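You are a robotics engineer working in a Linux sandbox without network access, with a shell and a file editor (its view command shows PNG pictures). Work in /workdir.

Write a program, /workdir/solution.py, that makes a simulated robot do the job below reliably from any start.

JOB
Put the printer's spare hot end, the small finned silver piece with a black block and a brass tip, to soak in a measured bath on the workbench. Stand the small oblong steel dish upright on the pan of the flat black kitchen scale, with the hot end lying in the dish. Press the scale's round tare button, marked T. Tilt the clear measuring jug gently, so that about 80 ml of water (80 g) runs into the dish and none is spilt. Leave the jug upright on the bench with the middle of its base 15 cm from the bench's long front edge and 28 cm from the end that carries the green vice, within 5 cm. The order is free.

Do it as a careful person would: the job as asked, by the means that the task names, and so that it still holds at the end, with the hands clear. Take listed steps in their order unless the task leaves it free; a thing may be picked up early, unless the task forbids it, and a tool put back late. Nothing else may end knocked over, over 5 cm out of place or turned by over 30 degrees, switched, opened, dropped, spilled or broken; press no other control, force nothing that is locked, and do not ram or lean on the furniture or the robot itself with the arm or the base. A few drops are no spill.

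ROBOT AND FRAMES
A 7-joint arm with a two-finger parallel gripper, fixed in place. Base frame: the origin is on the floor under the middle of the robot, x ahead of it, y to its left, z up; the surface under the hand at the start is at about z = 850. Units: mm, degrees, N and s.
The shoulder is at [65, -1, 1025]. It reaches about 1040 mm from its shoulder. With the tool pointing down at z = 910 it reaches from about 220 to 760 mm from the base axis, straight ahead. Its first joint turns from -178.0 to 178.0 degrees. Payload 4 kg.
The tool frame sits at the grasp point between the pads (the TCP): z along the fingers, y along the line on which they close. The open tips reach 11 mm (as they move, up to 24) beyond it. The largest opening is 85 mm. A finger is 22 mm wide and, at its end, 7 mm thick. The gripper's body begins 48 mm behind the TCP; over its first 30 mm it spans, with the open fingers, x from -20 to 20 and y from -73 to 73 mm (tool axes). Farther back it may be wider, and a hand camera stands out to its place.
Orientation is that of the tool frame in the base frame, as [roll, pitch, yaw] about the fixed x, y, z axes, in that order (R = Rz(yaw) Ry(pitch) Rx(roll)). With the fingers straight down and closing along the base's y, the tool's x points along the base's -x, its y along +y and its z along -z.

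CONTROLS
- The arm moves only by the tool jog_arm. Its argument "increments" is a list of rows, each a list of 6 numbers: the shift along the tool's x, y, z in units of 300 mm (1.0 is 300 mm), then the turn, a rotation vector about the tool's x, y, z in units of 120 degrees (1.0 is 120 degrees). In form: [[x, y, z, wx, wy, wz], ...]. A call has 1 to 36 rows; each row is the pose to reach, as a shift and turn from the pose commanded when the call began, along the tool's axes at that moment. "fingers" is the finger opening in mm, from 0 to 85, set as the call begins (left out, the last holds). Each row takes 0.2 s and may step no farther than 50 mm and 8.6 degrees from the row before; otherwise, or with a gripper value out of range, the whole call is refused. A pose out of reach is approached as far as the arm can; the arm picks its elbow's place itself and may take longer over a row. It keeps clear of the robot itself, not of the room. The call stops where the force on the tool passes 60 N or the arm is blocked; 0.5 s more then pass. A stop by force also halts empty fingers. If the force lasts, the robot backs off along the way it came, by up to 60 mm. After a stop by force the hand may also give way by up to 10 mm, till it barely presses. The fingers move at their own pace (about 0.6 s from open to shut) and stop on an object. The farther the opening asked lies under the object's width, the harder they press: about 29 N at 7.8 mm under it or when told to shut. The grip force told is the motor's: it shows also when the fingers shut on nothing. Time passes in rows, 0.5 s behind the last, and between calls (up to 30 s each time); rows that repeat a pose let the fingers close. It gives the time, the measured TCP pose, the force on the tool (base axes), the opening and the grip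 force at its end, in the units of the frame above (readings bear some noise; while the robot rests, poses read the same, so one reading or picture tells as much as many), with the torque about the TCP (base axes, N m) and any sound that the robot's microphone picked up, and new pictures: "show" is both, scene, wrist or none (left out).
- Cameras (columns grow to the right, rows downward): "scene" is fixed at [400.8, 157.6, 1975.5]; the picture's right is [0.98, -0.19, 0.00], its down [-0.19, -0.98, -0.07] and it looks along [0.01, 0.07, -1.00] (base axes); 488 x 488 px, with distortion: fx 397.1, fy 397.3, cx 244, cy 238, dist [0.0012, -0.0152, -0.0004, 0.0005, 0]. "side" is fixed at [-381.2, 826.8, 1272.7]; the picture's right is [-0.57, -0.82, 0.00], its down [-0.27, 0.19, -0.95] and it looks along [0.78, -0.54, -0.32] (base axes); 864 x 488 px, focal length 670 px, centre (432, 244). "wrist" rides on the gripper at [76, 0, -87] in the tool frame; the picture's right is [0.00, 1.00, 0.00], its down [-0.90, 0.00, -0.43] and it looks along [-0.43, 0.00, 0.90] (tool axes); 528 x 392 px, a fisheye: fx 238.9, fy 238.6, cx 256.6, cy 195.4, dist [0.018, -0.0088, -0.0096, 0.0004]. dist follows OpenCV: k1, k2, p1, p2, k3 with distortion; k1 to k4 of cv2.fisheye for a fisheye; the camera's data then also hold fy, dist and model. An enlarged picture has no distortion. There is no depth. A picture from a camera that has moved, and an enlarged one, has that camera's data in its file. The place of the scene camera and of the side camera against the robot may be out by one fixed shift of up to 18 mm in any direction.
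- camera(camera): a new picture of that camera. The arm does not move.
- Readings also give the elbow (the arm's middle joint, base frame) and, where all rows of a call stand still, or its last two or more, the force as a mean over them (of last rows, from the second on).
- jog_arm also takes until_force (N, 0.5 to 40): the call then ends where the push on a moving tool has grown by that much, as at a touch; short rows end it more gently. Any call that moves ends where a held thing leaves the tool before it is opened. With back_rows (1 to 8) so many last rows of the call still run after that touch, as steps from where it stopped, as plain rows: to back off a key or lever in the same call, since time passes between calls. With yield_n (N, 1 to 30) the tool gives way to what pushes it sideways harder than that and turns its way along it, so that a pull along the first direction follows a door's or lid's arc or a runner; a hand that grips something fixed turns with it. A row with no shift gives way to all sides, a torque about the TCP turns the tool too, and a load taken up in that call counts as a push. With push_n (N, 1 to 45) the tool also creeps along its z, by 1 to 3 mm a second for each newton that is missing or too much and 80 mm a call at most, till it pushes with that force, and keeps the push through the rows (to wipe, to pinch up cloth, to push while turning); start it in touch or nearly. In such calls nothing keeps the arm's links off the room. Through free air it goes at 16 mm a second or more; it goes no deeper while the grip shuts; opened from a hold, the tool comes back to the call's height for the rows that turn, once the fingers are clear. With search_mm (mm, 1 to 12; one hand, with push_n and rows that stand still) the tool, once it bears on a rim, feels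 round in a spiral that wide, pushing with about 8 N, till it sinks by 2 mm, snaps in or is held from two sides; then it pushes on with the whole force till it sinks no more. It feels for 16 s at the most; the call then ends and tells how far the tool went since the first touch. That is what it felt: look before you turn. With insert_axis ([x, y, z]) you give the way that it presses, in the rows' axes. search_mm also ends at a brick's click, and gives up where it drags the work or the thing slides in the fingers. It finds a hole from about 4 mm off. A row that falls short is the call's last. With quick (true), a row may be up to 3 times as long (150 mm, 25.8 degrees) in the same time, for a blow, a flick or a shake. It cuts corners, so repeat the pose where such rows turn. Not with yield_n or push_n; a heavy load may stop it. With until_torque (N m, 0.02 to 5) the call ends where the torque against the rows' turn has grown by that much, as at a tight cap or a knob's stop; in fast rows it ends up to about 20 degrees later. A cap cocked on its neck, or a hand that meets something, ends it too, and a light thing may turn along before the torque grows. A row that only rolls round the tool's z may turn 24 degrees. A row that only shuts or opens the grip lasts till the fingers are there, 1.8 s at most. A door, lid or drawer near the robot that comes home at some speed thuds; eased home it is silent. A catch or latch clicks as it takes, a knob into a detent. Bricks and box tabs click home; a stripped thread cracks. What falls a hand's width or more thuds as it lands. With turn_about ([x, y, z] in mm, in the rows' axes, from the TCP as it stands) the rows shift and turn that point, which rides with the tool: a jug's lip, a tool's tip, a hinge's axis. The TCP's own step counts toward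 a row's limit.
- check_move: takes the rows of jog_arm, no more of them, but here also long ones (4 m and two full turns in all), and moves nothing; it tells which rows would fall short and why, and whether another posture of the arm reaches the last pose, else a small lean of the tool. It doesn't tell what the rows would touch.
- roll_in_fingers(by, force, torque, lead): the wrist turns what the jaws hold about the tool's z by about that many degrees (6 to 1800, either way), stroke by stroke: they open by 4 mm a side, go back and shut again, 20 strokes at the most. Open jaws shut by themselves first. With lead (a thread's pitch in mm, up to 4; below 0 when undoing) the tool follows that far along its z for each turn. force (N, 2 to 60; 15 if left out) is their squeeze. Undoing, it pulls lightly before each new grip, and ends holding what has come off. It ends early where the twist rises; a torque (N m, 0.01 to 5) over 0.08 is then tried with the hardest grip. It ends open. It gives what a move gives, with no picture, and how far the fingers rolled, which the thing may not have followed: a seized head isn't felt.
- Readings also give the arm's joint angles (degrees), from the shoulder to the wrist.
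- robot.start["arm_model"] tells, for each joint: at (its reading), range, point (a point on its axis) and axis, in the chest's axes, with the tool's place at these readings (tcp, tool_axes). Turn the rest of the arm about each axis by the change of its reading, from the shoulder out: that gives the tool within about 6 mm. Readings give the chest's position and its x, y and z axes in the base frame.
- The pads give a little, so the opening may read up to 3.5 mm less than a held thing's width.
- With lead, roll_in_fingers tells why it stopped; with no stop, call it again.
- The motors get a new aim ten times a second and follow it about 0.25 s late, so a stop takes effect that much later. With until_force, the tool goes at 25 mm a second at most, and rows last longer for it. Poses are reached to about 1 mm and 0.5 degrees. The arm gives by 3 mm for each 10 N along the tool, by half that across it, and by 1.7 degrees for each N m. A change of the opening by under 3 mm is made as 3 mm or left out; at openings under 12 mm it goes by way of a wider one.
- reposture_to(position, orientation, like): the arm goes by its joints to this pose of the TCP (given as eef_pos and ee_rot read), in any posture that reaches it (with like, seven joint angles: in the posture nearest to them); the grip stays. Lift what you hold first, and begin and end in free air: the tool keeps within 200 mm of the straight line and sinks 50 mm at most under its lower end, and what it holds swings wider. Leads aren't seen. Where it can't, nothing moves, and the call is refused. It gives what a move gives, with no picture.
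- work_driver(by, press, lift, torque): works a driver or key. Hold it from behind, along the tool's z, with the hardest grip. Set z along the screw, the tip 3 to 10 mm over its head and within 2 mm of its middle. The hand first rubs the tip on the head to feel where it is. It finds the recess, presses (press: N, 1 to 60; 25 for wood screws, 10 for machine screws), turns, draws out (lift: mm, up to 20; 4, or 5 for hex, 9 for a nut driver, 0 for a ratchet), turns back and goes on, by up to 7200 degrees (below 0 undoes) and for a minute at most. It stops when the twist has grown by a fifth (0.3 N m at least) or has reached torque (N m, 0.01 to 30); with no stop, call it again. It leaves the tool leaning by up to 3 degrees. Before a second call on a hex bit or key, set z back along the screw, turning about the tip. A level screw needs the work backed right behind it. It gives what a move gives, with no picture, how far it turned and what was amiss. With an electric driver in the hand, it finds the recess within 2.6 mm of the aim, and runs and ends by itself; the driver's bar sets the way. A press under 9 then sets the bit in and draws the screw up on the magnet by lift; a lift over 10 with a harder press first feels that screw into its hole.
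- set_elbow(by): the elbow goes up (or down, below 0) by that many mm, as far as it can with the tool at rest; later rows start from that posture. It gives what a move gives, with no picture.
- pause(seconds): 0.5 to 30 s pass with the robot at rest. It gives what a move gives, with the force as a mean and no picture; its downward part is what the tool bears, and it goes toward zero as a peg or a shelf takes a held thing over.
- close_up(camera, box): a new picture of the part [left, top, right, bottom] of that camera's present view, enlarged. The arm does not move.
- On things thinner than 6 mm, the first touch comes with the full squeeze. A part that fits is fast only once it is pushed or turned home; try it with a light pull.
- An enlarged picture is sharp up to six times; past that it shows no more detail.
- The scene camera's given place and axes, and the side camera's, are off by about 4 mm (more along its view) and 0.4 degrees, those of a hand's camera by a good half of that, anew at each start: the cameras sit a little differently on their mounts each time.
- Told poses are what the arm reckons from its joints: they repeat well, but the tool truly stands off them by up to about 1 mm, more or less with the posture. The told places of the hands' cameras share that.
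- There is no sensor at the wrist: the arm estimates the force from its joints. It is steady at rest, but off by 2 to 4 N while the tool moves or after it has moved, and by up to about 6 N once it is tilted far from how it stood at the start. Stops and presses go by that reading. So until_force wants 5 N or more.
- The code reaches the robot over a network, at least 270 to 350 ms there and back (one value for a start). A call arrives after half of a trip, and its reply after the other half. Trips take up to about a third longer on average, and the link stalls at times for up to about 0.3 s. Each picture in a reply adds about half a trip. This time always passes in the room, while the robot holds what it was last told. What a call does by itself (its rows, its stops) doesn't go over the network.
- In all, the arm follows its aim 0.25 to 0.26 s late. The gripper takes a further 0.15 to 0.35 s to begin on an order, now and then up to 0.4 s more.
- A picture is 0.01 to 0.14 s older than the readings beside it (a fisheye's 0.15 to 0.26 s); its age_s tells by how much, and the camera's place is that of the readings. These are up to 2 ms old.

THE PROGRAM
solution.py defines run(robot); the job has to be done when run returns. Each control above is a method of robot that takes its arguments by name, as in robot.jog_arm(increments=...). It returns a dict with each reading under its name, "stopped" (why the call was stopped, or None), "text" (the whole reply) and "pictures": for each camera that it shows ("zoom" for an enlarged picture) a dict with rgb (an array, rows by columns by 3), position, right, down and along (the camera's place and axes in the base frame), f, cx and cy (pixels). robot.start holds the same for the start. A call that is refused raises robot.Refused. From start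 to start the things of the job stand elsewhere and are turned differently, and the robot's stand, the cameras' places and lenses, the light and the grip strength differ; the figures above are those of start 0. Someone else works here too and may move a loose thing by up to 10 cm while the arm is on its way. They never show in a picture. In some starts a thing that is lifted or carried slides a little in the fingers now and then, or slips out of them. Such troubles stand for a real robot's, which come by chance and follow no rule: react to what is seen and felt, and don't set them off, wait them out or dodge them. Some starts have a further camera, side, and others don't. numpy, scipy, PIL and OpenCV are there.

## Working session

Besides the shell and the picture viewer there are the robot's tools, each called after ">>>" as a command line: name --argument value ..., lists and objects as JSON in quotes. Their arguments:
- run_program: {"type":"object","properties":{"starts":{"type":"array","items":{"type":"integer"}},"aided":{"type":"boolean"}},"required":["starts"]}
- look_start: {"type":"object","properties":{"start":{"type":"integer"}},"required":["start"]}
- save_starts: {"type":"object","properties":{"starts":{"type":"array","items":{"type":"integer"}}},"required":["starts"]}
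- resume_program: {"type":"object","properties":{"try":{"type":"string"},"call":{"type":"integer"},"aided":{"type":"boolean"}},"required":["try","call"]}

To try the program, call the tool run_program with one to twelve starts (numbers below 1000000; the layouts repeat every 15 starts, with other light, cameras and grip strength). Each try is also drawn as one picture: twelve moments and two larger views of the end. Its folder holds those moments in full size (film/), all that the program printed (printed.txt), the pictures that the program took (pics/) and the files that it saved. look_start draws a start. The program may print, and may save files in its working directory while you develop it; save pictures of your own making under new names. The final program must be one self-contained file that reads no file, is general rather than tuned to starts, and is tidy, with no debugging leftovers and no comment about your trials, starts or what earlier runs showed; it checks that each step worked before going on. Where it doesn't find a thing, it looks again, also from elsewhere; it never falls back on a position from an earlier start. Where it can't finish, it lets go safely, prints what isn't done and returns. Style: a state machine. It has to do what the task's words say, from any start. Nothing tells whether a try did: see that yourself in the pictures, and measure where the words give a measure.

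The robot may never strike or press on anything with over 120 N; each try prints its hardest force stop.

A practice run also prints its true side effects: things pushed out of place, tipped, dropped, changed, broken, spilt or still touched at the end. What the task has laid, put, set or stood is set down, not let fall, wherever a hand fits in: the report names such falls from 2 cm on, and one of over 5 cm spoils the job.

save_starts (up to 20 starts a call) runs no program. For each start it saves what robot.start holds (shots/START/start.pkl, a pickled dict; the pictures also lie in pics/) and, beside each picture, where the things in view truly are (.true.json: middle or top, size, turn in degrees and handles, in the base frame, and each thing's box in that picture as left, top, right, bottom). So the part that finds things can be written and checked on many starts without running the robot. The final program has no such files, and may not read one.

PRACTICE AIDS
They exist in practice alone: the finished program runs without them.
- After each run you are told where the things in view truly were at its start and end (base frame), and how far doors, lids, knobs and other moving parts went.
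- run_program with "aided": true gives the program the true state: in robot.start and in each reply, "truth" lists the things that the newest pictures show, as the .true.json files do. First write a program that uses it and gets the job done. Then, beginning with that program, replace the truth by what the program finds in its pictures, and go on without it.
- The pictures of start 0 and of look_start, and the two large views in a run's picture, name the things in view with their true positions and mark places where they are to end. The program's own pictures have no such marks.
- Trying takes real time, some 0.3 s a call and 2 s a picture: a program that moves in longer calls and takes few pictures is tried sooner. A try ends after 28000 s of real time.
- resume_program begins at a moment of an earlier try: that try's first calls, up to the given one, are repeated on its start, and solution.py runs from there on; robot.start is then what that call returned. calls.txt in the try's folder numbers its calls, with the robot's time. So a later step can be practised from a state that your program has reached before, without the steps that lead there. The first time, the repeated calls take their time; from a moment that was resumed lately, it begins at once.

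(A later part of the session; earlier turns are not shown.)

View /workdir/dev/m0.png

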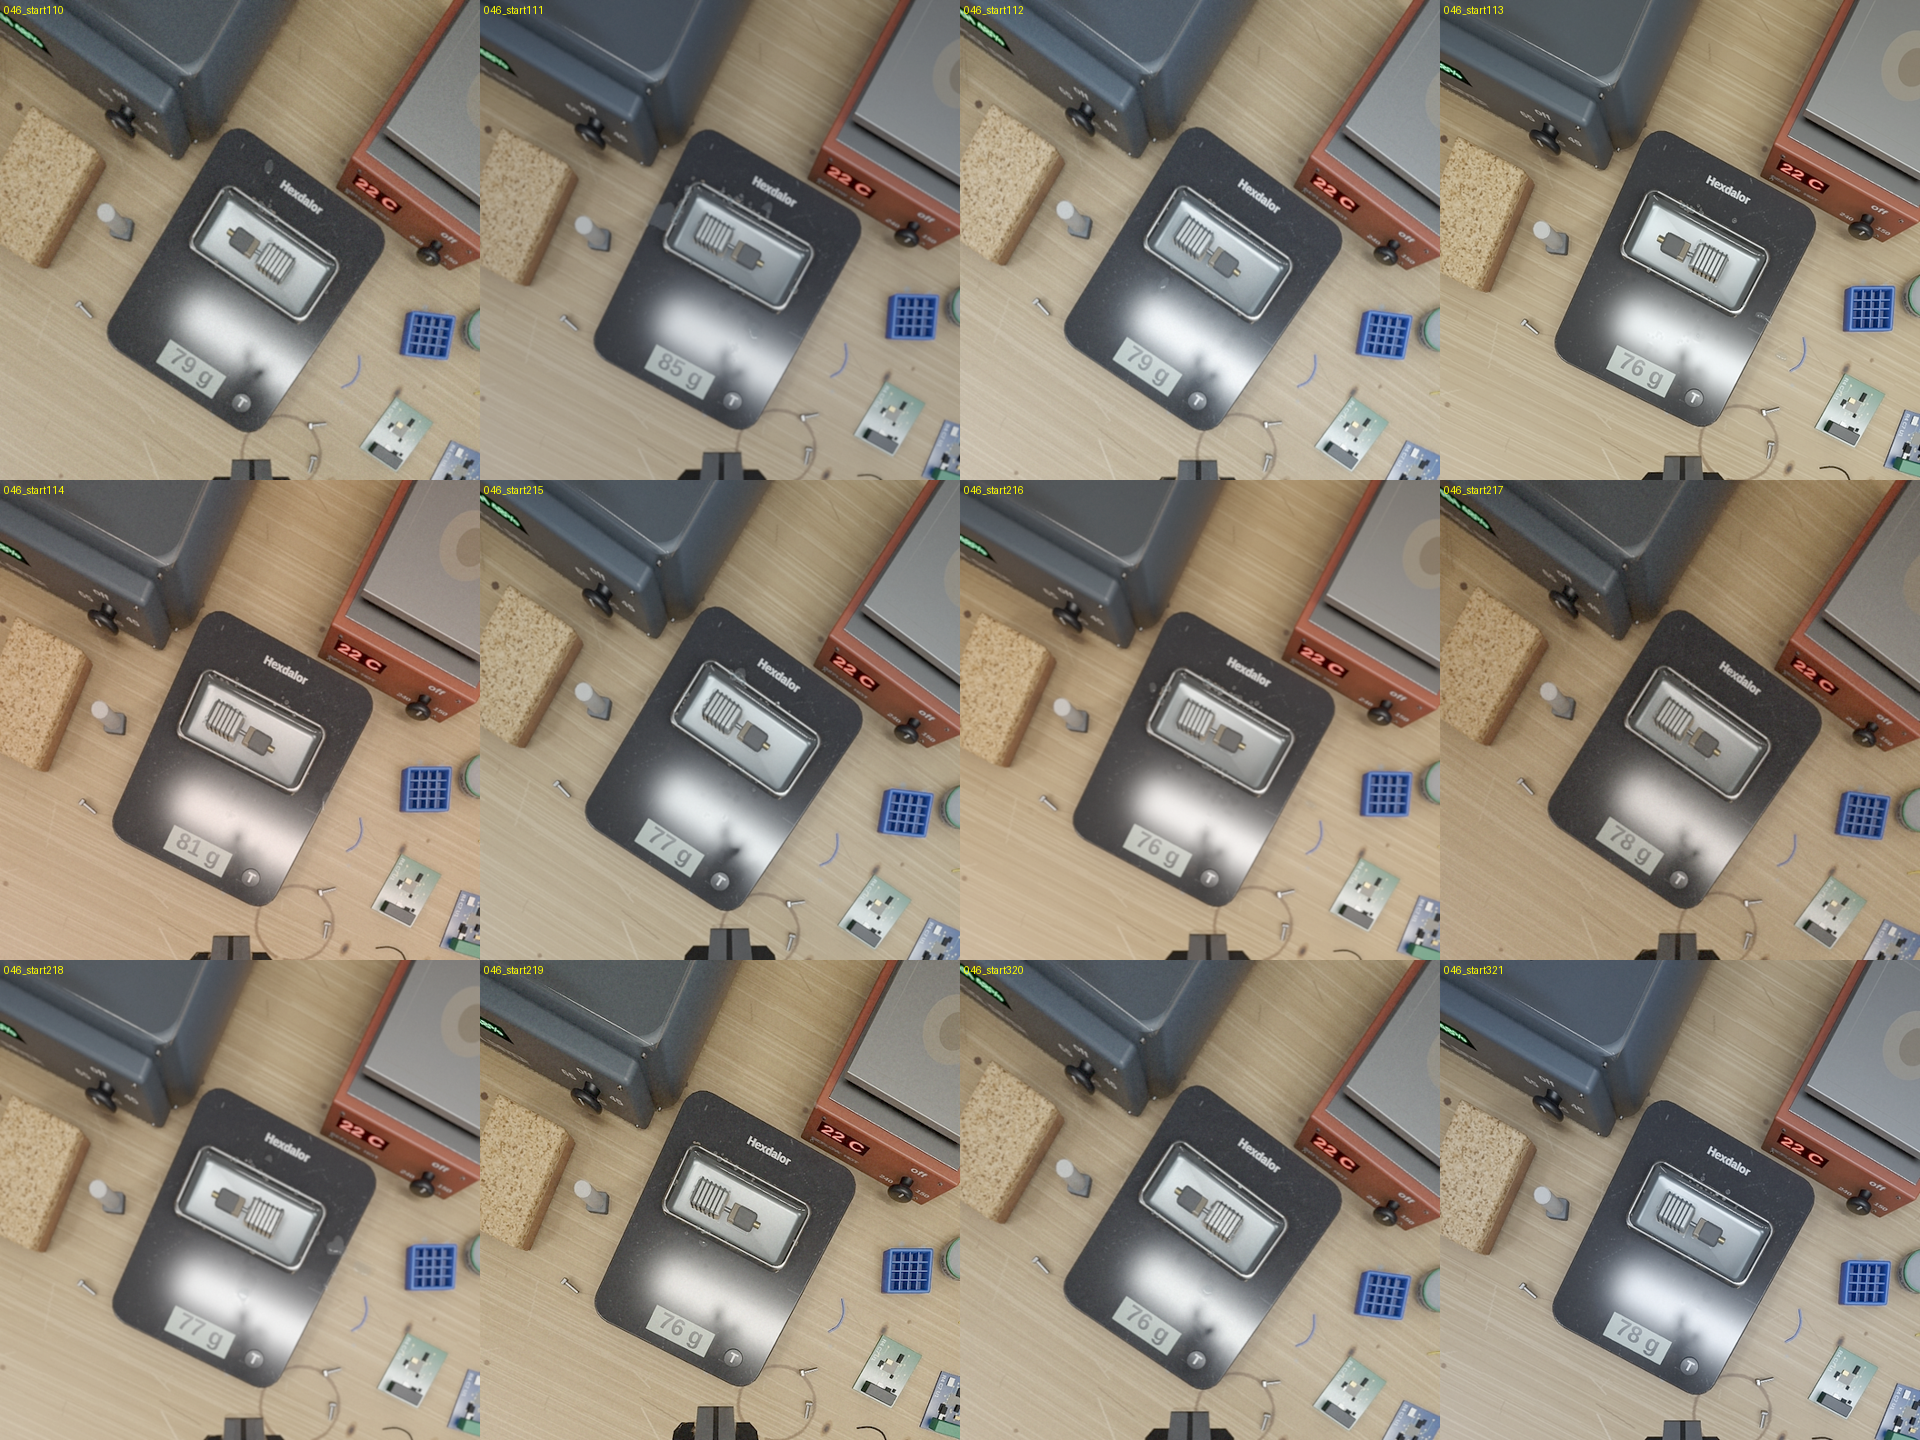

